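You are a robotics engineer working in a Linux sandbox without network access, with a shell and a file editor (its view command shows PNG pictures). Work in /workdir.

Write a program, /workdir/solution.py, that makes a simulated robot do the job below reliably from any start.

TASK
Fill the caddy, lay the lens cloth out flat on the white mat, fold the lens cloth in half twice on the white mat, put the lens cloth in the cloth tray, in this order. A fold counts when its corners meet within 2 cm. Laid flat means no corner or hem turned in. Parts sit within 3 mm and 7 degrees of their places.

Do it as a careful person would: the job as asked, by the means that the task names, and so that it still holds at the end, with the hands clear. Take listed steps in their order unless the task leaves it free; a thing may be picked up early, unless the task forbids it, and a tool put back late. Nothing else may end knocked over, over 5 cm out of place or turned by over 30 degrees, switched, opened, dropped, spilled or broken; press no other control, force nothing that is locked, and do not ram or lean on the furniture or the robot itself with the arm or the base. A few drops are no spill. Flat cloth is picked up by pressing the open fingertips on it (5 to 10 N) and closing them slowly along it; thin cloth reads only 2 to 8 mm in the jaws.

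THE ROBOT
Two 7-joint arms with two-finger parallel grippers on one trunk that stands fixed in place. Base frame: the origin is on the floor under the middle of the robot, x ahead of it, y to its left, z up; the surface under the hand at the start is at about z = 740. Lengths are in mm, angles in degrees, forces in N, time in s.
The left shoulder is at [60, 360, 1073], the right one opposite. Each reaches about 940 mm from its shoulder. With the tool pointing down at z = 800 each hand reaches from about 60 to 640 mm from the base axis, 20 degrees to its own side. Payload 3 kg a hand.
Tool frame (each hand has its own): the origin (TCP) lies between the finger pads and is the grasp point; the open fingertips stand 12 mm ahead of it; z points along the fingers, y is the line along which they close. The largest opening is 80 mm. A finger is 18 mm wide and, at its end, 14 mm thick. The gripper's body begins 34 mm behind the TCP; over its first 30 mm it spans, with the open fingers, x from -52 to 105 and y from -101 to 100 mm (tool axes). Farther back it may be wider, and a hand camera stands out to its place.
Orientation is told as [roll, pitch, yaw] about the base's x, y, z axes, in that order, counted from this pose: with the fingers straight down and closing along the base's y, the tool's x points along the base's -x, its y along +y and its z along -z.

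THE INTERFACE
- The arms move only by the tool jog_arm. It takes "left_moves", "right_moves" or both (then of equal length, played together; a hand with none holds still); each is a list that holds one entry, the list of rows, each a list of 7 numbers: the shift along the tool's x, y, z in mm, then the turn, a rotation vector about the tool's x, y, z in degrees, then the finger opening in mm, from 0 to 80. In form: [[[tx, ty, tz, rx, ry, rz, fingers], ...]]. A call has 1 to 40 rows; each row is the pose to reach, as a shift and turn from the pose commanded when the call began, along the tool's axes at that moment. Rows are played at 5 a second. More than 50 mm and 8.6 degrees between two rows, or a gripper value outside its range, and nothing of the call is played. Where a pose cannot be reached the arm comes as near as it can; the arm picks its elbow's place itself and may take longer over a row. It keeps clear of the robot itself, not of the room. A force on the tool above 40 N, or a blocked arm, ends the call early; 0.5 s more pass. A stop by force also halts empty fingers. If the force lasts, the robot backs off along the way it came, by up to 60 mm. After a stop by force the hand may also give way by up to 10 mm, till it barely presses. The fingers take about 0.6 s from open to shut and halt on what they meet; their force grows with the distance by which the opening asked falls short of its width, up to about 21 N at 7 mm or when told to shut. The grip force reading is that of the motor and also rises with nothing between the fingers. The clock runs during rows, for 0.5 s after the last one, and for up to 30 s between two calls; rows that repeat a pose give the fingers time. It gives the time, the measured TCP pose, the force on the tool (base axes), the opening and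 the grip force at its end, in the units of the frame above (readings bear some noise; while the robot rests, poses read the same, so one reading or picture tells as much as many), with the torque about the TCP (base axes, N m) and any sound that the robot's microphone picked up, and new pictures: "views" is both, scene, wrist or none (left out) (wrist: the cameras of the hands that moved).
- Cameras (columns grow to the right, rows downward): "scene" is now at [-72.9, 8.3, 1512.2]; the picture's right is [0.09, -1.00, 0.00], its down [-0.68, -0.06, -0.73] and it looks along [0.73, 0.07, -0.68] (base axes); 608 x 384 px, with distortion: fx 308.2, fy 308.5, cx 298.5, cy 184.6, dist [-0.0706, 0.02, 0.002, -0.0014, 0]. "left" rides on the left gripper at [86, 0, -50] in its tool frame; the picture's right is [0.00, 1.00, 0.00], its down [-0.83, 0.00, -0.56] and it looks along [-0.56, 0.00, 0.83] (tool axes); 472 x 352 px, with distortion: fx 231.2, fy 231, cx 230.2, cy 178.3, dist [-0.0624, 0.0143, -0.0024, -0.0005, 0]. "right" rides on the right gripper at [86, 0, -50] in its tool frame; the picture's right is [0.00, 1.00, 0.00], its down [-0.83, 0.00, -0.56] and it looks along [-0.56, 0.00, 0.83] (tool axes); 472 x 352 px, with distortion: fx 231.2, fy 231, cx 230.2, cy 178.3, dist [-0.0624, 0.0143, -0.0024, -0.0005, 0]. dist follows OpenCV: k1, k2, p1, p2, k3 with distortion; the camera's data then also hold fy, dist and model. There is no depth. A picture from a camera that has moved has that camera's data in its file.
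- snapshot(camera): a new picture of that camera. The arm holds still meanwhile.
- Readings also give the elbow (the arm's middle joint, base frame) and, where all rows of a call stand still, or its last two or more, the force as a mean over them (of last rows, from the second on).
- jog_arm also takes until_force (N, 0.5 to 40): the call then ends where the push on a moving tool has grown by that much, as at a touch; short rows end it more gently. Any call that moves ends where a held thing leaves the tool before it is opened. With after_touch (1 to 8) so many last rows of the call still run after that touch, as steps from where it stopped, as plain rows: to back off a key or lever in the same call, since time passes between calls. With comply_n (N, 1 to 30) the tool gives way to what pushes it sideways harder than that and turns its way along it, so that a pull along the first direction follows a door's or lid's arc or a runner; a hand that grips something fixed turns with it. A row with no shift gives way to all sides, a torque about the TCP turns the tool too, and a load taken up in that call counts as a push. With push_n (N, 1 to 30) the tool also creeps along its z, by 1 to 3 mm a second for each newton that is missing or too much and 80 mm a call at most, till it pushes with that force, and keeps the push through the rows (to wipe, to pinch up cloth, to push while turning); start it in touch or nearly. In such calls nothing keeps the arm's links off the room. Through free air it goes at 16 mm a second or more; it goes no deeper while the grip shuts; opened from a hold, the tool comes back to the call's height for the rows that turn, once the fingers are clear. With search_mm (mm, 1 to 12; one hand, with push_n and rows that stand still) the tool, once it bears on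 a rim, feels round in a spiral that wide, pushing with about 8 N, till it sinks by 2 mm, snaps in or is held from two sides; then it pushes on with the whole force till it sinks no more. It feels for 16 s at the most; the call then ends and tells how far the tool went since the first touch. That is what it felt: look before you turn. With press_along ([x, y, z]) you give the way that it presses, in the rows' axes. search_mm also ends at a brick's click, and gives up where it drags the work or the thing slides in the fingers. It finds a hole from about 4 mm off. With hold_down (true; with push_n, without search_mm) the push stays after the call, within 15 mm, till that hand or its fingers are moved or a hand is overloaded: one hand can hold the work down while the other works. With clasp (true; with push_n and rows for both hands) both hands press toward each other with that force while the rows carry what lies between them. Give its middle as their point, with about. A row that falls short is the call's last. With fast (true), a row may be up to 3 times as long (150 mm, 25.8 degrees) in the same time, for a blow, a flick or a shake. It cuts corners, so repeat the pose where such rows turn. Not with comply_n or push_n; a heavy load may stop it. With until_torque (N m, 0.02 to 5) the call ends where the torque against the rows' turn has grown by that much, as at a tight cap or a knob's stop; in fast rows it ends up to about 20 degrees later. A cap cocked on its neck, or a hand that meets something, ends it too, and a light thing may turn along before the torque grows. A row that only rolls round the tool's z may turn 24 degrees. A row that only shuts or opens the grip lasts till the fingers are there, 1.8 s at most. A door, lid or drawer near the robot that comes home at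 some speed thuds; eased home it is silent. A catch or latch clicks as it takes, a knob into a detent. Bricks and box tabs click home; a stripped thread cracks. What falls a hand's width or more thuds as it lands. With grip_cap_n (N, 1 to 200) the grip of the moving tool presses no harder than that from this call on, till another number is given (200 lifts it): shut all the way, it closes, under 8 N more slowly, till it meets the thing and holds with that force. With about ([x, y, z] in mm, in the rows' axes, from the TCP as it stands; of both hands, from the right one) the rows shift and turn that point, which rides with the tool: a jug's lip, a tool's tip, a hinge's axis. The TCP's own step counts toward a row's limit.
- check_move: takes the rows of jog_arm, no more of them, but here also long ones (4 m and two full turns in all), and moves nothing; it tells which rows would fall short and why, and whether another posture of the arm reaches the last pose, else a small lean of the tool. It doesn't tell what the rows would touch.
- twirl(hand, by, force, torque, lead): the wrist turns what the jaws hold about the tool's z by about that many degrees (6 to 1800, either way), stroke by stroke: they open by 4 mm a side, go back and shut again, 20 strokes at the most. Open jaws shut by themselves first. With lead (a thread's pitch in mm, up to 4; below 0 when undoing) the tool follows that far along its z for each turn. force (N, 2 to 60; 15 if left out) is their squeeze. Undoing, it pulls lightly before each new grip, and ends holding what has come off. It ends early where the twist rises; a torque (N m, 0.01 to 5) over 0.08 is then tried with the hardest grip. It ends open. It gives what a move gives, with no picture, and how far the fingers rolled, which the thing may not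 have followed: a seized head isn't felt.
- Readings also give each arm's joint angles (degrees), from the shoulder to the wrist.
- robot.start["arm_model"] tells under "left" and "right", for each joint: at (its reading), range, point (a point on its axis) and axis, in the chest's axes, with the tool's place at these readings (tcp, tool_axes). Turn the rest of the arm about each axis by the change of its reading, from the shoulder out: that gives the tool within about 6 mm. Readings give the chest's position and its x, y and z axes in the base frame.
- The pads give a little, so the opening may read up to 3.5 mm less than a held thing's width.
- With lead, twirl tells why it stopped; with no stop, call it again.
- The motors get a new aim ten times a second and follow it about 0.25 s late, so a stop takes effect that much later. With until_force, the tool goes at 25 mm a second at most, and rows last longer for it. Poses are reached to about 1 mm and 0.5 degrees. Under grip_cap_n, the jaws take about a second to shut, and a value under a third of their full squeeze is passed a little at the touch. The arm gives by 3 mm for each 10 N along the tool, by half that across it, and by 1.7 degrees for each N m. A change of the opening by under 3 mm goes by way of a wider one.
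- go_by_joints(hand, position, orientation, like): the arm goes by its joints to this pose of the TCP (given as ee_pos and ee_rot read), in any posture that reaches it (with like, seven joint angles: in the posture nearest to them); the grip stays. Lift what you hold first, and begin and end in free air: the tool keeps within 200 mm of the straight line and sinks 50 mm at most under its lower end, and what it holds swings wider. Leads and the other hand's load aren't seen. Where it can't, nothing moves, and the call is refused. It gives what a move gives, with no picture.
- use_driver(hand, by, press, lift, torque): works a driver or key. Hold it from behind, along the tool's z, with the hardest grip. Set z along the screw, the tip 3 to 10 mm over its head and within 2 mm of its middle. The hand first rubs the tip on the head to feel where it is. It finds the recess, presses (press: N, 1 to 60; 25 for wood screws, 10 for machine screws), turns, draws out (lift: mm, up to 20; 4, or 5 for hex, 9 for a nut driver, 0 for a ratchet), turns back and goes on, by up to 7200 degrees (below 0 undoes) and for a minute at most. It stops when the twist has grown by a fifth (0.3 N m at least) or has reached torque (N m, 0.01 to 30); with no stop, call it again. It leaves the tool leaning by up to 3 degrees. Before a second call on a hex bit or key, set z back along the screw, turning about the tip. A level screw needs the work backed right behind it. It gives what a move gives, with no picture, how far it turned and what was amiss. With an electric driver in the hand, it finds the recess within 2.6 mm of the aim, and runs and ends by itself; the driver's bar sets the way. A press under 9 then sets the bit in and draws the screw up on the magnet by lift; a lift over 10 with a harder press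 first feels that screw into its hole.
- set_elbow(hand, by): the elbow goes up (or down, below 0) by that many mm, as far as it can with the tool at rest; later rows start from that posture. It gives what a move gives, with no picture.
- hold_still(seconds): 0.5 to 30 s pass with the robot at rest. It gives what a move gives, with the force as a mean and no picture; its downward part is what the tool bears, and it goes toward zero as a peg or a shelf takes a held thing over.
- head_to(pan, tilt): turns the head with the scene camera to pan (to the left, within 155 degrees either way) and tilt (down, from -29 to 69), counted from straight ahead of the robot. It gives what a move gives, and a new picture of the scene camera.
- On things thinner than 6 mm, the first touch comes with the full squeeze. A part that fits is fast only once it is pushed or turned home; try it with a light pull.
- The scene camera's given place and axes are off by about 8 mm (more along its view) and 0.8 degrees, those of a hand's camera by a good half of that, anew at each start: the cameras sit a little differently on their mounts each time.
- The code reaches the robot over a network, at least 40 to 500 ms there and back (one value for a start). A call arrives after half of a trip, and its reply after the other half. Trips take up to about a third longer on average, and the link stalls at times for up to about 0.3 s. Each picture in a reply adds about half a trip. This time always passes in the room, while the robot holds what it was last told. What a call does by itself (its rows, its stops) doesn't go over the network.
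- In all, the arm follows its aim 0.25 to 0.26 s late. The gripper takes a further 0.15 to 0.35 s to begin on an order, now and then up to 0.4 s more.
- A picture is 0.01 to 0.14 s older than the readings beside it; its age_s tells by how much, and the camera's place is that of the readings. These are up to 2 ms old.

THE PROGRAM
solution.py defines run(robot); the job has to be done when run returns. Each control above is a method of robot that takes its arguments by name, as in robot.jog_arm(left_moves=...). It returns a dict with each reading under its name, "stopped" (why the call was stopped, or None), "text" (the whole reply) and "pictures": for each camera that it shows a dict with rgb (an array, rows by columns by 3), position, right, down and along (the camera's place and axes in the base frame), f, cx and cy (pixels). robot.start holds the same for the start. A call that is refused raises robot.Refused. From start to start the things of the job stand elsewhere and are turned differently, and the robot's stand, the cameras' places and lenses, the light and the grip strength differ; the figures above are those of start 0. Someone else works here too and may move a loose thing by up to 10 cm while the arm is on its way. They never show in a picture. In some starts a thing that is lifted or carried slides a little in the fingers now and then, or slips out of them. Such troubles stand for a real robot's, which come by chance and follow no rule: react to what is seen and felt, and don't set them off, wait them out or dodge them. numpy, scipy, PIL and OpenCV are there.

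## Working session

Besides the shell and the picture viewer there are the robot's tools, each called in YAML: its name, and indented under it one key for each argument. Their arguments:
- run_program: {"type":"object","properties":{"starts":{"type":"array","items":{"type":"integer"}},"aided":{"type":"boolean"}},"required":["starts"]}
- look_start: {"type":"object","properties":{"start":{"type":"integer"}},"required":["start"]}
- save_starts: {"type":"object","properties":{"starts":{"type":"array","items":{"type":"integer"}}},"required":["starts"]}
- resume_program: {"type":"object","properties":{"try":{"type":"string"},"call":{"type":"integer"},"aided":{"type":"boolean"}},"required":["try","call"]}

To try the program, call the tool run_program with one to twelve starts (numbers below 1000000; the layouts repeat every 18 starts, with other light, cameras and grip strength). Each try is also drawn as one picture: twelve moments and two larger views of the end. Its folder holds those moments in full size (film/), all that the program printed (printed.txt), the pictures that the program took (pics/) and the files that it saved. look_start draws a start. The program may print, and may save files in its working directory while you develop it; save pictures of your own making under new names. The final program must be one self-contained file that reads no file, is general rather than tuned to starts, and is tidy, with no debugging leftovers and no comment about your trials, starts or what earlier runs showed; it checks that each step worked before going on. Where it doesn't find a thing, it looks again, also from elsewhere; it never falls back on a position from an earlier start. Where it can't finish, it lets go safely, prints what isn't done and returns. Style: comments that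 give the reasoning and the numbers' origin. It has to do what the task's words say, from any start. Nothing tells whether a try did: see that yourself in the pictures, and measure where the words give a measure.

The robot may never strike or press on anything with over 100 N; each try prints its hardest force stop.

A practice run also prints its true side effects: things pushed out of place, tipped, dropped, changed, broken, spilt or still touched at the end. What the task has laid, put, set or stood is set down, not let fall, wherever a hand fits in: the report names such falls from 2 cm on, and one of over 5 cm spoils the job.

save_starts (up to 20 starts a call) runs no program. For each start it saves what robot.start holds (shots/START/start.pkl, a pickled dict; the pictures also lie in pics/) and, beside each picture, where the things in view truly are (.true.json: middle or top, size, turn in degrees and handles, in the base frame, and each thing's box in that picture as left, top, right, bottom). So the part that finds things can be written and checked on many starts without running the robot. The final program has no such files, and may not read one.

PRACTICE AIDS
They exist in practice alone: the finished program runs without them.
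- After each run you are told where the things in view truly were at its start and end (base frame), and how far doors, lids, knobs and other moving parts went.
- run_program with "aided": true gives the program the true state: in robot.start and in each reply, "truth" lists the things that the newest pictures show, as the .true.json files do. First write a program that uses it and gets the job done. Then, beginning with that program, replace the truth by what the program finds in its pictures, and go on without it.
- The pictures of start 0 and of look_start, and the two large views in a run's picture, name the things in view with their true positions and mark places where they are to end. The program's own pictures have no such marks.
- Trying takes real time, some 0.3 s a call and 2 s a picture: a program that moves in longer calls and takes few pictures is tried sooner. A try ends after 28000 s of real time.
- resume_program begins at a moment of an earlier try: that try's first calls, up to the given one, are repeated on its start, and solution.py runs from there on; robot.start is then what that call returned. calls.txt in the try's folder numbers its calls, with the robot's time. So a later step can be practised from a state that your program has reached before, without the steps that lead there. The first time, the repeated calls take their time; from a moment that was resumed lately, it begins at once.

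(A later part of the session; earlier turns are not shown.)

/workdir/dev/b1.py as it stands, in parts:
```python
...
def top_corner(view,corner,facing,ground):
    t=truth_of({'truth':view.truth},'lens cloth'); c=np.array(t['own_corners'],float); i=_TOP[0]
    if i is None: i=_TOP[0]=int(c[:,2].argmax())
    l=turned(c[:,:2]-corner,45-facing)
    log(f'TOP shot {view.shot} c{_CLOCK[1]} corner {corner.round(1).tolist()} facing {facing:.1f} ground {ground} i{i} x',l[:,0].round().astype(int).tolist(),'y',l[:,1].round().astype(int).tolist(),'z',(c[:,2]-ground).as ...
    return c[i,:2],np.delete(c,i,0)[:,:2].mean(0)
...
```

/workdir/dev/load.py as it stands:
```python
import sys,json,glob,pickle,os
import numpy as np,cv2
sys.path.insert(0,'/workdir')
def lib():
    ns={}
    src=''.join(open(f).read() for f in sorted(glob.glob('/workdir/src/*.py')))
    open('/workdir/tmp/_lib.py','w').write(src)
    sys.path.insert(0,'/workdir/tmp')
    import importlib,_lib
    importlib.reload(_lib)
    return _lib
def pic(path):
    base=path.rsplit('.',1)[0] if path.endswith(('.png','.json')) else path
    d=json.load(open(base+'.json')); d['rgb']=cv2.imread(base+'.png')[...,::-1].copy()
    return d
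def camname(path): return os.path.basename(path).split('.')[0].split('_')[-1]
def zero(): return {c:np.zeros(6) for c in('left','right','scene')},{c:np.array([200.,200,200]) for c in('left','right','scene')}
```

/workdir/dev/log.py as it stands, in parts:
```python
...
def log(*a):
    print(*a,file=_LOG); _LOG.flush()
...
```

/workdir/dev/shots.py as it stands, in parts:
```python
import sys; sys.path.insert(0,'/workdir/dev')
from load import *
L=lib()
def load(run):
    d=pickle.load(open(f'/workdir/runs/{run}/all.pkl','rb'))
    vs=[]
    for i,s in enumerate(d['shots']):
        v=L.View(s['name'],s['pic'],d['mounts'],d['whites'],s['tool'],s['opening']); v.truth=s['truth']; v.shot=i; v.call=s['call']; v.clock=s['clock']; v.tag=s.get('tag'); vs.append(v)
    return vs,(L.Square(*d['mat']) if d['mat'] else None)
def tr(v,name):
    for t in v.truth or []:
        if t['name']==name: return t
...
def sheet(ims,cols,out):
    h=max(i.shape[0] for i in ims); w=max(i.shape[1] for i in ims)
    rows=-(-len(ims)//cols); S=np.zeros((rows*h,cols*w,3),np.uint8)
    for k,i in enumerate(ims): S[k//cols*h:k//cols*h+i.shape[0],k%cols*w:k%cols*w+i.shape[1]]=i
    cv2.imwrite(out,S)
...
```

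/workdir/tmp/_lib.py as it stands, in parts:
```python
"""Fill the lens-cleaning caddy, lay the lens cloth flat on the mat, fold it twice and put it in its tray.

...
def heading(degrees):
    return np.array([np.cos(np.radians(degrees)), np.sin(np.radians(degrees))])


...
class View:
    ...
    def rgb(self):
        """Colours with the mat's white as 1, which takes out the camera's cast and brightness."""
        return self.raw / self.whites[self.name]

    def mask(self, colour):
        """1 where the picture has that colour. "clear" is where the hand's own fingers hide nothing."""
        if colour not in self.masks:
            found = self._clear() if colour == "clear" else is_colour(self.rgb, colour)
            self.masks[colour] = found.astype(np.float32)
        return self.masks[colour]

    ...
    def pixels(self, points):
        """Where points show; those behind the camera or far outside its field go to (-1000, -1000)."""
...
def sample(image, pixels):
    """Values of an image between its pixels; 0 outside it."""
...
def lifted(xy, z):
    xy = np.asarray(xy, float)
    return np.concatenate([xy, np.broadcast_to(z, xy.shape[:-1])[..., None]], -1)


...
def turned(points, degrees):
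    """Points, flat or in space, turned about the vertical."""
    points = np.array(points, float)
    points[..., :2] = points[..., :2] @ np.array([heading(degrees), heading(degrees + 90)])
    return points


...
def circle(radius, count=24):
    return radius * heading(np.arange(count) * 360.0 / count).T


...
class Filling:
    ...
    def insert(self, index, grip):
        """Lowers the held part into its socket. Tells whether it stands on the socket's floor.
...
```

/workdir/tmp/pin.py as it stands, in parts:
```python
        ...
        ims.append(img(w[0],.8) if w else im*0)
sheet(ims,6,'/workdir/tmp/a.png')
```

```bash
cd /workdir && cat > tmp/top.py <<'E'
import sys,re; sys.path.insert(0,'/workdir/dev')
from shots import *
ims=[]
for a in sys.argv[1:]:
    run,ids=a.split(':'); vs,mat=load(run)
    for i in ids.split(','):
        v=vs[int(i)]; t=tr(v,'lens cloth'); im=np.clip((v.rgb*215-50)*1.4,0,255).astype(np.uint8)[...,::-1].copy()
        c=np.array(t['own_corners'],float)
        for k,p in enumerate(v.pixels(c)):
            cv2.circle(im,tuple(int(x) for x in p),2,(0,0,255),-1); cv2.putText(im,str(int(c[k,2]-742)),(int(p[0])+4,int(p[1])),0,.35,(255,0,0),1)
        im=im[10:290,70:400].copy()
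        cv2.putText(im,f'{run[-2:]} #{i} max{L.cdist(c,c).max():.0f}',(3,14),0,0.5,(0,0,0),1); ims.append(im)
sheet(ims,5,'/workdir/tmp/a.png')
E
python3 tmp/top.py 094_start37:57,56 094_start38:56,55 094_start40:68,67 094_start41:60,59 094_start43:61,60 094_start44:78,77 094_start45:71,70 094_start47:76; grep -h -A1 'AB pinched' runs/094_start{38,40,45,47,50}/log.txt | grep SEE | cut -c1-190
```

```text
(no output)
```

View /workdir/tmp/a.png

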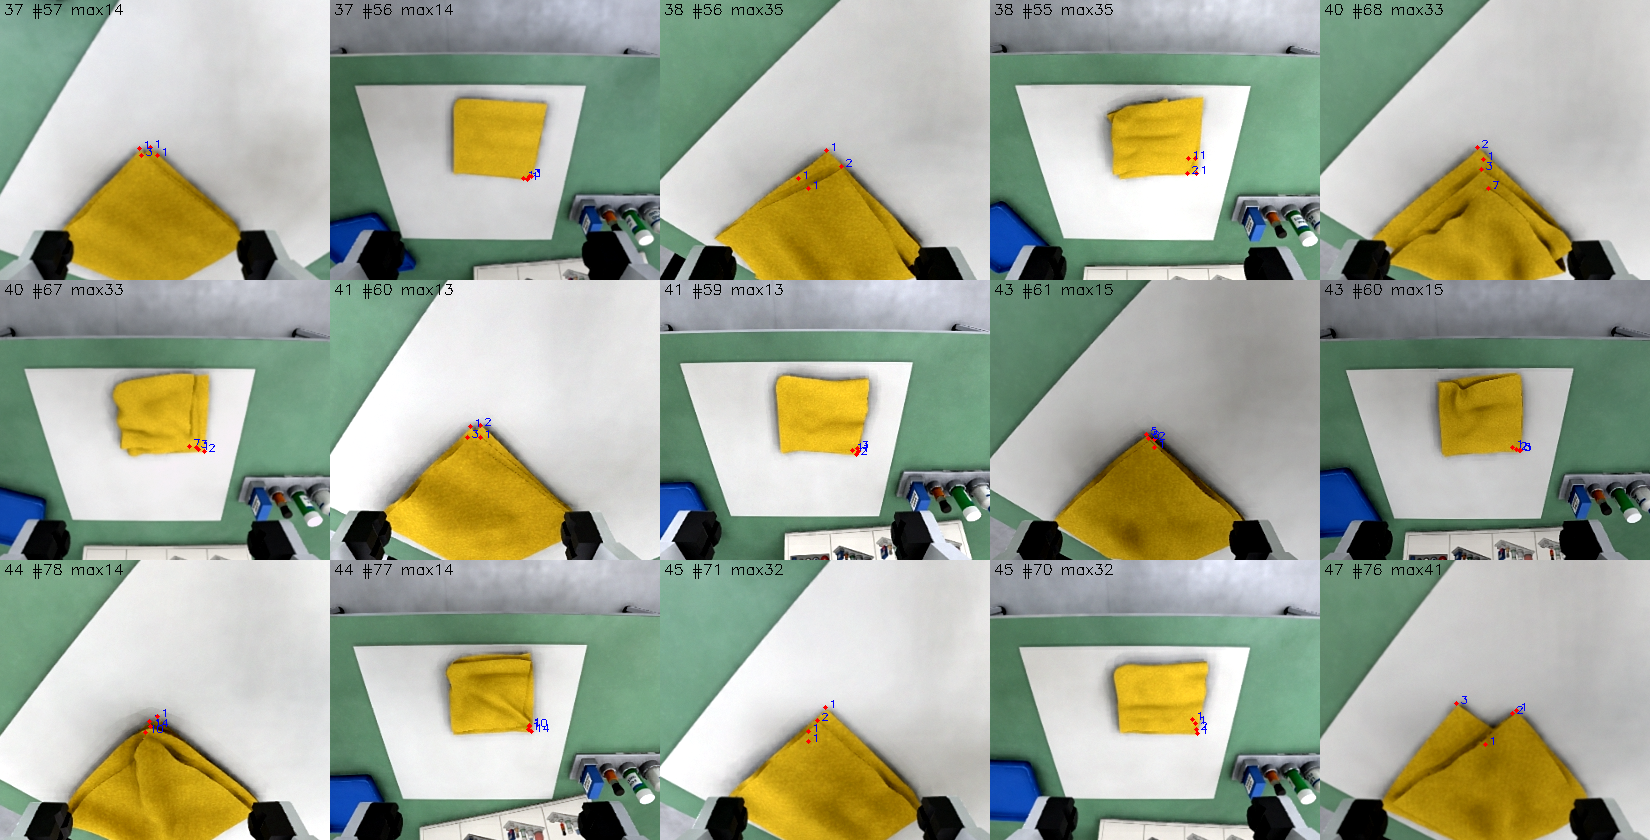

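```bash
cd /workdir; grep -A22 'MISHAP c247' runs/094_start42/log.txt | cut -c1-190; tail -3 runs/094_start42/log.txt | cut -c1-150; for s in 38 40 47 50; do grep -A3 'AB pinched' runs/094_start$s/log.txt | grep SEE | cut -c1-200; done; for s in 39 49; do echo == $s; grep -E 'SEE|MISH|>|TROU' runs/094_start$s/log.txt | tail -14 | cut -c1-110; done
```

```text
  MISHAP c247 in take_hem: stopped in row 9 (right hand): the arm was blocked; the commanded pose is now the measured one [2.4, 1.7]
TROUBLE the cloth would not lie as it should
   MOVED shot 64 lens cloth [803. 182. 744.] -> [714. 170. 762.] tilt None
real 1435
TROUBLE the cloth would not lie as it should
   MOVED shot 64 lens cloth [803. 182. 744.] -> [714. 170. 762.] tilt None
real 1435
[493s c223] SEE shot 55 a0.242 at [662, 133] t5 [140, 153] blunt 28 hems 0  TRUE [[724, 209], [693, 204], [693, 192], [724, 193]] sides [16, 31, 12, 31] max 35 top 776 open 0.26
[624s c285] SEE shot 67 a0.250 at [650, 233] t4 [143, 151] blunt 26 hems 0  TRUE [[716, 311], [713, 301], [702, 282], [707, 296]] sides [17, 10, 22, 15] max 33 top 773 open 0.27
[464s c219] SEE shot 54 a0.286 at [639, 149] t-10 [175, 169] blunt 71 hems 0  TRUE [[594, 195], [609, 239], [701, 204], [736, 199]] sides [142, 47, 98, 35] max 142 top 771 open 0.32
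[794s c354] SEE shot 75 a0.266 at [658, 134] t0 [154, 158] blunt 34 hems 0  TRUE [[712, 216], [736, 183], [733, 184], [701, 177]] sides [40, 40, 3, 32] max 41 top 764 open 0.3
[473s c221] SEE shot 54 a0.249 at [658, 239] t-9 [174, 148] blunt 43 hems 0  TRUE [[732, 291], [753, 264], [751, 268], [693, 308]] sides [42, 34, 4, 70] max 75 top 775 open 0.28
[816s c364] SEE shot 77 a0.236 at [656, 237] t5 [142, 157] blunt 30 hems 0  TRUE [[710, 320], [725, 289], [697, 298], [656, 268]] sides [75, 34, 29, 51] max 75 top 784 open 0.27
== 39
  > take_hem c460
[1078s c467] stretch(258.69) -> 239.51
  > lay_toward c467
   MOVED shot 103 lens cloth [756. 187. 746.] -> [624. 188. 745.] tilt None
[1090s c472] SEE shot 103 a0.738 at [645, 185] t2 [229, 286] blunt 40 hems 3  TRUE [[588, 318], [721, 313], [7
  > slide c472
   MOVED shot 104 lens cloth [624. 188. 745.] -> [786. 191. 743.] tilt None
[1116s c481] SEE shot 104 a0.938 at [787, 191] t1 [278, 275] blunt 22 hems 3  TRUE [[646, 324], [899, 314], [9
  > slide c481
   MOVED shot 105 lens cloth [786. 191. 743.] -> [730. 186. 743.] tilt None
[1132s c488] SEE shot 105 a0.954 at [731, 187] t2 [281, 279] blunt 34 hems 3  TRUE [[588, 322], [848, 305], [8
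  > take_hem c488
TROUBLE dev time cap
   MOVED shot 106 lens cloth [730. 186. 743.] -> [716. 186. 745.] tilt None
== 49
[957s c428] SEE shot 110 a0.578 at [628, 255] t0 [186, 292] blunt 36 hems 3  TRUE [[715, 107], [633, 144], [59
  > gather c428
  > hold_diagonal c433
  > take_lowest c433
   MOVED shot 111 lens cloth [616. 252. 747.] -> [ 642.  122. 1110.] tilt None
   MOVED shot 113 lens cloth [ 642.  122. 1110.] -> [ 642.  127. 1109.] tilt None
  > take_lowest c445
   MOVED shot 115 lens cloth [ 641.  127. 1109.] -> [ 667.  158. 1092.] tilt None
   MOVED shot 116 lens cloth [ 667.  158. 1092.] -> [ 664.  155. 1092.] tilt None
[1012s c455] stretch(410) -> 365.40
  > hold_neighbours c455
   MOVED shot 119 lens cloth [ 662.  154. 1091.] -> [620. 138. 751.] tilt None
TROUBLE dev time cap
   MOVED shot 120 lens cloth [620. 138. 751.] -> [622. 136. 749.] tilt None
```

```bash
cd /workdir && cat src/00_head.py; cat dev/shots.py; grep -n -E 'self\.(note|verdict|found|moved)' src/60_caddy.py; sed -n 1,28p src/30_mat.py
```

```text
"""Fill the lens-cleaning caddy, lay the lens cloth flat on the mat, fold it twice and put it in its tray.

Lengths are in mm, angles in degrees, forces in N, places in the base frame.
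"""
import contextlib
import itertools

import cv2
import numpy as np
from scipy import ndimage
from scipy.optimize import least_squares, minimize
from scipy.spatial.distance import cdist
from scipy.spatial.transform import Rotation


class Trouble(Exception):
    """A step that cannot be finished."""


def unit(v):
    v = np.asarray(v, float)
    return v / max(np.linalg.norm(v), 1e-9)


def heading(degrees):
    return np.array([np.cos(np.radians(degrees)), np.sin(np.radians(degrees))])


def azimuth(v):
    return float(np.degrees(np.arctan2(v[1], v[0])))


def wrap(degrees, period=360.0):
    return (degrees + period / 2) % period - period / 2


def left_of(v):
    return np.array([-v[1], v[0]])


def dist(a, b):
    return float(np.linalg.norm(np.asarray(a, float) - np.asarray(b, float)))

import sys; sys.path.insert(0,'/workdir/dev')
from load import *
L=lib()
def load(run):
    d=pickle.load(open(f'/workdir/runs/{run}/all.pkl','rb'))
    vs=[]
    for i,s in enumerate(d['shots']):
        v=L.View(s['name'],s['pic'],d['mounts'],d['whites'],s['tool'],s['opening']); v.truth=s['truth']; v.shot=i; v.call=s['call']; v.clock=s['clock']; v.tag=s.get('tag'); vs.append(v)
    return vs,(L.Square(*d['mat']) if d['mat'] else None)
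def tr(v,name):
    for t in v.truth or []:
        if t['name']==name: return t
def img(v,scale=1,label=None):
    im=np.clip(v.raw,0,255).astype(np.uint8)[...,::-1].copy()
    if scale!=1: im=cv2.resize(im,None,fx=scale,fy=scale,interpolation=cv2.INTER_CUBIC if scale>1 else cv2.INTER_AREA)
    cv2.putText(im,label or f'{v.shot} {v.name} c{v.call}',(3,12),0,0.42,(0,255,255),1)
    return im
def dots(im,px,scale,col=(0,0,255),r=1):
    for p in np.reshape(px,(-1,2)): cv2.circle(im,(int(round((p[0]+.5)*scale-.5)),int(round((p[1]+.5)*scale-.5))),r,col,-1)
def sheet(ims,cols,out):
    h=max(i.shape[0] for i in ims); w=max(i.shape[1] for i in ims)
    rows=-(-len(ims)//cols); S=np.zeros((rows*h,cols*w,3),np.uint8)
    for k,i in enumerate(ims): S[k//cols*h:k//cols*h+i.shape[0],k%cols*w:k%cols*w+i.shape[1]]=i
    cv2.imwrite(out,S)
if __name__=='__main__':
    out,cols,scale=sys.argv[1],int(sys.argv[2]),float(sys.argv[3]); ims=[]
    for a in sys.argv[4:]:
        run,ids=a.split(':'); vs,_=load(run)
        for t in ids.split(','):
            r=range(int(t.split('-')[0]),min(int(t.split('-')[1])+1,len(vs))) if '-' in t[1:] else [int(t)]
            ims+=[img(vs[i],scale) for i in r if i<len(vs)]
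    sheet(ims,cols,out)
42:        self.moved = (float(np.linalg.norm(after - before, axis=1).mean()), float(new / old))
44:        if self.moved[0] > 6 and new > 1.9 * old:
143:        self.found = contrast
227:        self.verdict = (down[0], up[0])
414:        self.note = []
441:            self.note.append((self.found, self.caddy.middle, toward, arms.measured(hand)[2] - level[2] + deep))

# ------------------------------------------------------------------ the mat, the cameras and the tray

MAT_SIDE = 340.0        # as measured in the hand cameras' pictures; calibrate() fits it anew


class Square:
    """A square on the table: its middle, the turn of its sides and their length."""

    def __init__(self, middle, turn, side):
        self.middle, self.turn, self.side = np.array(middle[:2], float), float(turn), float(side)

    def at(self, ahead, left):
        return self.middle + np.multiply.outer(ahead, heading(self.turn)) + np.multiply.outer(
            left, heading(self.turn + 90))

    def local(self, xy):
        return (np.asarray(xy)[..., :2] - self.middle) @ np.array([heading(self.turn), heading(self.turn + 90)]).T

    def beyond(self, xy):
        """How far points lie outside the square; below 0 they are inside."""
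        return np.abs(self.local(xy)).max(-1) - self.side / 2


def find_mat(views):
    """The bright square with green table all round it, roughly; None if the pictures show none."""
    grid = Grid((350, -900), (1150, 900), 5.0)
    shown = sum(grid.of(v, v.mask("clear")) for v in views)
```

```bash
cd /workdir && awk '$1>=240 && $1<=256' runs/094_start42/joints.txt | sed 's/, /,/g' | cut -c1-170; tail -2 runs/094_start42/joints.txt| sed 's/, /,/g'; grep -c '!!' runs/094_start42/log.txt; grep -B12 'MISHAP c247' runs/094_start42/log.txt | cut -c1-200; python3 - <<'E'
import pickle,glob
d=pickle.load(open(glob.glob('/workdir/shots/*/start.pkl')[0],'rb'))
print([j['range'] for j in d['arm_model']['right']['joints']] if 'joints' in d['arm_model']['right'] else d['arm_model']['right'].keys())
E
```

```text
241 614 jog_ ([779,404,932],[-34,47,42,81,-33,64,-82]) ([761,-41,931],[-1,49,32,76,-9,52,-60])
242 616 go_b ([779,404,932],[-10,39,8,83,-6,59,-95]) ([761,-41,931],[-1,49,32,76,-9,52,-60])
243 618 jog_ ([781,296,794],[-1,52,8,81,-9,47,-85]) ([758,67,798],[15,72,27,52,-13,50,-56])
244 620 jog_ ([776,294,764],[-1,55,8,81,-9,44,-85]) ([760,72,765],[17,78,26,45,-12,50,-56])
245 629 jog_ ([777,294,756],[-1,56,8,80,-10,44,-84]) ([761,77,758],[19,82,26,39,-12,53,-57])
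246 631 jog_ ([792,294,784],[-1,56,8,77,-9,49,-85]) ([770,74,776],[25,90,20,19,-5,63,-60])
247 636 jog_ ([665,290,1018],[-5,14,12,109,-3,58,-82]) ([690,82,986],[34,77,13,5,-11,102,-54])
248 638 jog_ ([665,290,1018],[-5,14,12,109,-3,58,-82]) ([690,82,986],[34,77,13,5,-11,102,-54])
249 639 jog_ ([665,290,1018],[-5,14,12,109,-3,58,-82]) ([692,81,987],[34,77,13,6,-11,101,-54])
250 640 jog_ ([665,290,1018],[-5,14,12,109,-3,58,-82]) ([691,80,987],[33,76,18,6,-16,102,-54])
251 644 jog_ ([735,196,1018],[-37,67,86,82,-67,90,-46]) ([691,79,988],[33,76,18,6,-16,102,-54])
252 646 jog_ ([735,196,1018],[-37,67,86,82,-67,90,-46]) ([691,80,987],[33,76,18,6,-16,102,-54])
253 648 jog_ ([735,196,1018],[-37,67,86,82,-67,90,-46]) ([691,80,987],[33,76,18,6,-16,102,-54])
254 649 jog_ ([736,234,1017],[-42,66,87,84,-66,89,-48]) ([692,78,988],[33,76,18,6,-16,102,-55])
255 651 jog_ ([736,234,1017],[-42,66,87,84,-66,89,-48]) ([692,77,987],[33,77,18,6,-16,102,-55])
256 653 jog_ ([736,264,1018],[-45,67,88,85,-67,90,-50]) ([694,74,988],[32,77,23,6,-21,102,-55])
386 861 jog_ ([639,482,1028],[-82,57,92,108,-58,82,23]) ([742,-164,1015],[12,76,89,7,-88,121,-60])
387 863 jog_ ([638,512,1028],[-84,57,91,107,-58,82,20]) ([743,-174,1016],[12,76,88,6,-88,121,-61])
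3
  > lay_toward c224
   MOVED shot 61 lens cloth [653. 180. 744.] -> [627. 186. 743.] tilt None
[578s c229] SEE shot 61 a0.728 at [636, 185] t6 [228, 284] blunt 34 hems 3  TRUE [[586, 38], [759, 63], [735, 338], [600, 309]] sides [271, 174, 276, 138] max 335 top 756 open 0.79
  > slide c229
   MOVED shot 62 lens cloth [627. 186. 743.] -> [803. 182. 744.] tilt None
[607s c238] SEE shot 62 a0.716 at [811, 181] t0 [228, 280] blunt 36 hems 3  TRUE [[746, 41], [919, 46], [924, 322], [786, 306]] sides [268, 173, 276, 138] max 333 top 759 open 0.78
[609s c240] SEE shot 63 a0.717 at [811, 181] t0 [228, 280] blunt 32 hems 3  TRUE [[746, 41], [919, 46], [924, 322], [786, 306]] sides [268, 173, 276, 138] max 333 top 759 open 0.78
  > take_hem c240
  c245 pinch l [777, 294, 756, -95, 0, 0] w2.4 r [761, 77, 758, 85, 2, 18] w1.7
   c246 off left [817, 294, 836, -95, 0, 0] [-25, 0, -52, 0, 0, 0] [0, 55, 8, 76, -9, 48, -85]
   c246 off right [801, 77, 838, 85, 2, 18] [-31, -2, -62, 0, 0, 0] [24, 89, 19, 18, -4, 62, -60]
[636s c247] !! jog_arm stopped: stopped in row 9 (right hand): the arm was blocked; the commanded pose is now the measured one
  MISHAP c247 in take_hem: stopped in row 9 (right hand): the arm was blocked; the commanded pose is now the measured one [2.4, 1.7]
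dict_keys(['at', 'range', 'point', 'axis', 'slides', 'tcp', 'tool_axes'])
```

```bash
cd /workdir && cp -r src old/src_0615 && cat >> src/70_sheet.py <<'E'


def open_corner(view, corner, facing, z):
    """From a hand outside the folded cloth's open corner, which points that way: the top layer's corner, and the
    tips of the outline straight out and 25 degrees to either side. These are one point where the layers are in line.

    Each layer's hem shows as a thin dark line, and the innermost one on either side is the top layer's.
    """
    steps = np.arange(-100, 30, 0.5)
    sides = np.array([heading(facing - 45), heading(facing + 45)])
    places = corner + np.stack(np.meshgrid(steps, steps, indexing="ij"), -1) @ sides
    pixels = view.pixels(lifted(places, z))
    cloth = ndimage.binary_fill_holes(sample(view.mask("yellow"), pixels) > 0.5)
    cloth = ndimage.binary_opening(cloth, iterations=3)
    if cloth.mean() < 0.2:
        return None
    tips = np.array([places[cloth][np.argmax(places[cloth] @ heading(facing + aside))] for aside in (0, -25, 25)])
    light, inner = sample(view.rgb[..., :2].sum(-1), pixels), ndimage.binary_erosion(cloth, iterations=3)
    run = np.flatnonzero((-75 < steps) & (steps < -25))
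    lines = []
    for image, whole, within in ((light, cloth, inner), (light.T, cloth.T, inner.T)):
        image = ndimage.gaussian_filter1d(image, 4, axis=1)
        dips = 1 - image / np.maximum(ndimage.grey_closing(image, (9, 1)), 1e-3)
        hems = ndimage.maximum_filter1d(np.where(within, dips > DIP[0], whole), 7, axis=0).astype(float)
        # Lines that pass the corner up to 45 inside it, and are turned by up to 11 degrees.
        offsets, slopes = np.arange(-45, 15, 0.5), np.linspace(-0.2, 0.2, 21)
        across = offsets[:, None, None] + slopes[:, None] * (steps[run] + 50)
        shares = hems[np.round((across - steps[0]) * 2).astype(int), run].mean(-1)
        first = np.argmax(shares.max(1) >= min(DIP[1], shares.max()))
        band = shares[first:first + 8]
        i, k = np.argwhere(band >= band.max() - 0.02).mean(0)
        slope = np.interp(k, np.arange(len(slopes)), slopes)
        lines.append((offsets[first] + i / 2 + 50 * slope, slope))
    (a, a_slope), (b, b_slope) = lines
    return corner + np.linalg.solve([[1, -a_slope], [-b_slope, 1]], [a, b]) @ sides, tips
DIP=[0.04,0.8]
E
cat dev/load.py; cat > tmp/oc.py <<'E'
import sys,re,glob; sys.path.insert(0,'/workdir/dev')
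from shots import *
ims=[]; L.DIP[:]=[float(sys.argv[1]),float(sys.argv[2])]
for f in sorted(glob.glob(f'/workdir/runs/{sys.argv[3]}*/log.txt')):
    run=f.split('/')[-2]; ms=re.findall(r'TOP shot (\d+) c\d+ corner \[(.*?), (.*?)\] facing (\S+) ground (\S+) i(\d)',open(f).read())
    if not ms: continue
    vs,mat=load(run)
    for sh,x,y,fa,g,i in ms:
        v=vs[int(sh)]; c=np.array(tr(v,'lens cloth')['own_corners'],float); corner=np.array([x,y],float); fa=float(fa); z=float(g)+3
        r=L.open_corner(v,corner,fa,z)
        if r is None: print(run,sh,None); continue
        top,tips=r; P=np.r_[[top],tips]; est=L.cdist(P,P).max()
        print(run[-2:],sh,'true max',round(L.cdist(c,c).max()),'top-to-others',round(L.cdist(c[[int(i)]],c).max()),'est',round(est),'top err',L.turned(top-c[int(i),:2],45-fa).round().tolist())
        n=200;k=.55; a,b=np.meshgrid(25-k*np.arange(n),25-k*np.arange(n),indexing='ij'); S=np.array([L.heading(fa-45),L.heading(fa+45)])
        pl=corner+np.stack([a,b],-1)@S; im=np.clip((L.sample(v.rgb*215,v.pixels(L.lifted(pl,z)))-50)*1.4,0,255).astype(np.uint8)[...,::-1].copy()
        def pt(q): l=(25-S@(q[:2]-corner))/k; return int(l[1]),int(l[0])
        for q in c: cv2.circle(im,pt(q),2,(0,0,255),-1)
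        for q in tips: cv2.circle(im,pt(q),3,(0,160,0),1)
        cv2.circle(im,pt(top),4,(255,0,0),1); cv2.putText(im,f'{run[-2:]}#{sh} t{L.cdist(c,c).max():.0f} e{est:.0f}',(3,12),0,0.45,(0,0,0),1); ims.append(im)
sheet(ims,8,'/workdir/tmp/a.png')
E
python3 tmp/oc.py 0.04 0.8 094
```

```text
import sys,json,glob,pickle,os
import numpy as np,cv2
sys.path.insert(0,'/workdir')
def lib():
    ns={}
    src=''.join(open(f).read() for f in sorted(glob.glob('/workdir/src/*.py')))
    open('/workdir/tmp/_lib.py','w').write(src)
    sys.path.insert(0,'/workdir/tmp')
    import importlib,_lib
    importlib.reload(_lib)
    return _lib
def pic(path):
    base=path.rsplit('.',1)[0] if path.endswith(('.png','.json')) else path
    d=json.load(open(base+'.json')); d['rgb']=cv2.imread(base+'.png')[...,::-1].copy()
    return d
def camname(path): return os.path.basename(path).split('.')[0].split('_')[-1]
def zero(): return {c:np.zeros(6) for c in('left','right','scene')},{c:np.array([200.,200,200]) for c in('left','right','scene')}
37 57 true max 14 top-to-others 12 est 11 top err [6.0, 4.0]
37 63 true max 15 top-to-others 14 est 15 top err [2.0, 2.0]
37 64 true max 14 top-to-others 13 est 15 top err [2.0, 2.0]
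37 65 true max 14 top-to-others 14 est 10 top err [3.0, 2.0]
38 56 true max 35 top-to-others 33 est 14 top err [2.0, 3.0]
38 57 true max 34 top-to-others 22 est 13 top err [-1.0, 1.0]
38 58 true max 33 top-to-others 18 est 17 top err [-2.0, 0.0]
38 64 true max 34 top-to-others 22 est 9 top err [11.0, -5.0]
40 68 true max 33 top-to-others 33 est 32 top err [-1.0, -1.0]
40 69 true max 19 top-to-others 19 est 11 top err [-2.0, 15.0]
40 70 true max 15 top-to-others 15 est 7 top err [10.0, 6.0]
40 76 true max 20 top-to-others 20 est 6 top err [18.0, 2.0]
40 77 true max 19 top-to-others 19 est 5 top err [18.0, 5.0]
40 78 true max 18 top-to-others 18 est 4 top err [11.0, 5.0]
41 60 true max 13 top-to-others 13 est 10 top err [8.0, 4.0]
41 61 true max 11 top-to-others 6 est 9 top err [3.0, 6.0]
41 67 true max 8 top-to-others 7 est 9 top err [8.0, 5.0]
43 61 true max 15 top-to-others 13 est 4 top err [1.0, 3.0]
43 67 true max 9 top-to-others 8 est 12 top err [10.0, 8.0]
44 78 true max 14 top-to-others 14 est 17 top err [-13.0, -0.0]
44 84 true max 12 top-to-others 12 est 17 top err [-12.0, -6.0]
45 71 true max 32 top-to-others 21 est 3 top err [11.0, 2.0]
45 72 true max 29 top-to-others 17 est 13 top err [0.0, 3.0]
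45 78 true max 29 top-to-others 17 est 13 top err [0.0, 3.0]
45 83 true max 29 top-to-others 17 est 12 top err [0.0, 3.0]
47 76 true max 41 top-to-others 41 est 42 top err [23.0, -36.0]
47 77 true max 61 top-to-others 61 est 47 top err [1.0, -37.0]
47 78 true max 87 top-to-others 87 est 67 top err [-4.0, 1.0]
```

View /workdir/tmp/a.png

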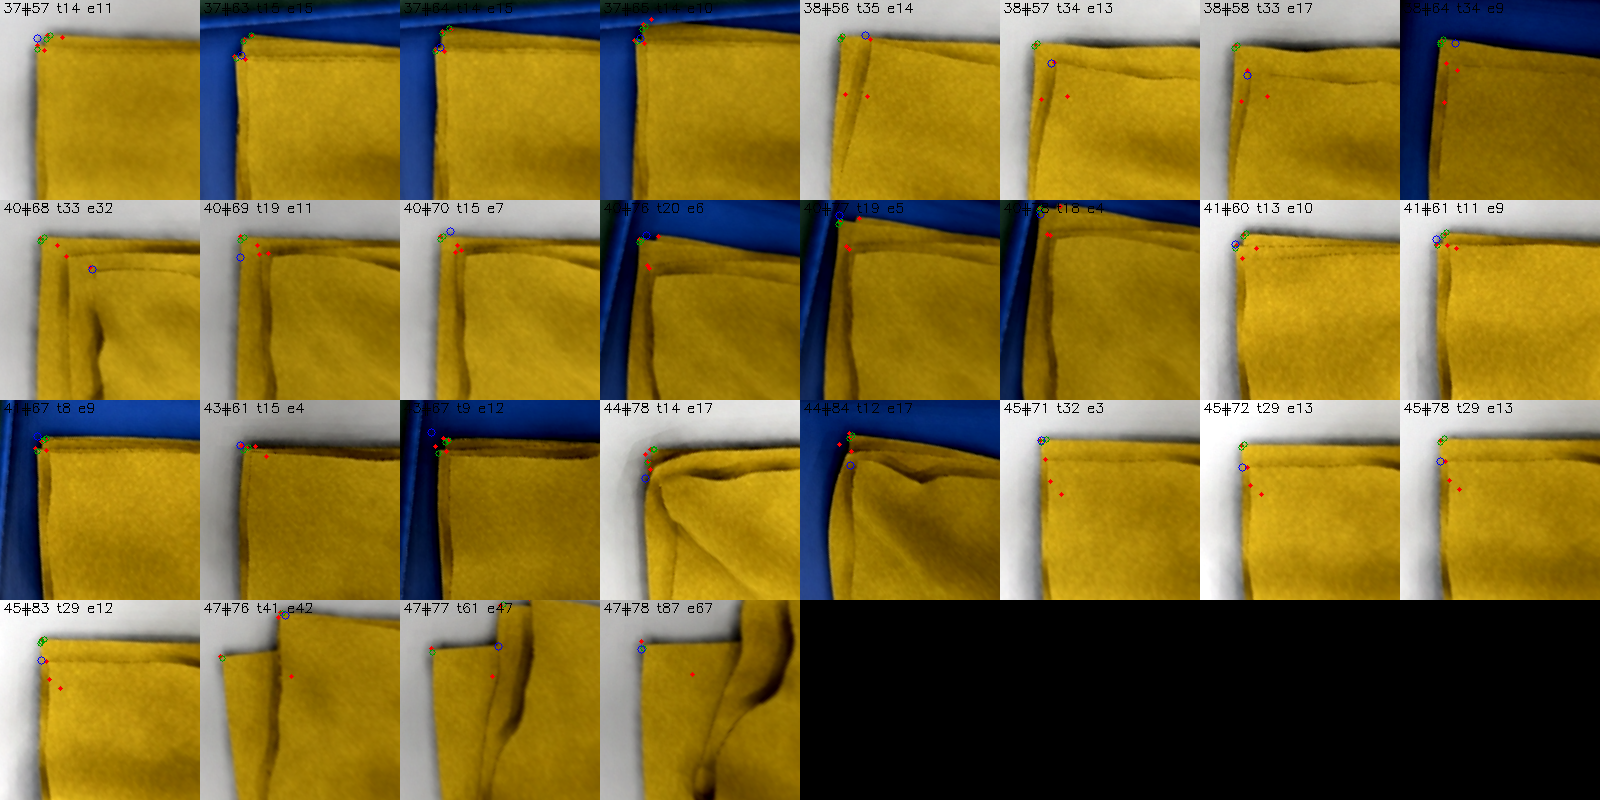

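```bash
cd /workdir && python3 - <<'E'
p='src/70_sheet.py'; s=open(p).read()
s=s.replace("""        dips = 1 - image / np.maximum(ndimage.grey_closing(image, (9, 1)), 1e-3)
        hems = ndimage.maximum_filter1d(np.where(within, dips > DIP[0], whole), 7, axis=0).astype(float)
""","""        rise = np.roll(image, 4, axis=0) / np.maximum(image, 1e-3) - 1
        hems = ndimage.maximum_filter1d(np.where(within, rise > DIP[0], whole), 9, axis=0).astype(float)
""").replace("band = shares[first:first + 8]","band = shares[first:first + 10]").replace("(-75 < steps) & (steps < -25)","(-70 < steps) & (steps < -25)")
open(p,'w').write(s)
E
for a in "0.02 0.85" "0.04 0.8" "0.028 0.8"; do echo $a; python3 tmp/oc.py $a 094 | awk '{printf "%s#%s:%s/%s ", $1,$2,$7,$9}'; echo; done
```

```text
0.02 0.85
37#57:12/11 37#63:14/15 37#64:13/15 37#65:14/11 38#56:33/14 38#57:22/15 38#58:18/17 38#64:22/14 40#68:33/42 40#69:19/15 40#70:15/11 40#76:20/16 40#77:19/13 40#78:18/12 41#60:13/13 41#61:6/9 41#67:7/9 43#61:13/3 43#67:8/9 44#78:14/17 44#84:12/19 45#71:21/12 45#72:17/12 45#78:17/12 45#83:17/12 47#76:41/42 47#77:61/51 47#78:87/65 
0.04 0.8
37#57:12/12 37#63:14/15 37#64:13/15 37#65:14/10 38#56:33/14 38#57:22/14 38#58:18/17 38#64:22/12 40#68:33/33 40#69:19/15 40#70:15/11 40#76:20/16 40#77:19/12 40#78:18/11 41#60:13/14 41#61:6/9 41#67:7/9 43#61:13/3 43#67:8/9 44#78:14/17 44#84:12/19 45#71:21/12 45#72:17/12 45#78:17/12 45#83:17/12 47#76:41/43 47#77:61/71 47#78:87/65 
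0.028 0.8
37#57:12/11 37#63:14/15 37#64:13/15 37#65:14/11 38#56:33/14 38#57:22/14 38#58:18/17 38#64:22/13 40#68:33/42 40#69:19/15 40#70:15/11 40#76:20/16 40#77:19/13 40#78:18/12 41#60:13/14 41#61:6/9 41#67:7/9 43#61:13/3 43#67:8/9 44#78:14/17 44#84:12/19 45#71:21/12 45#72:17/12 45#78:17/12 45#83:17/12 47#76:41/42 47#77:61/68 47#78:87/68 
```

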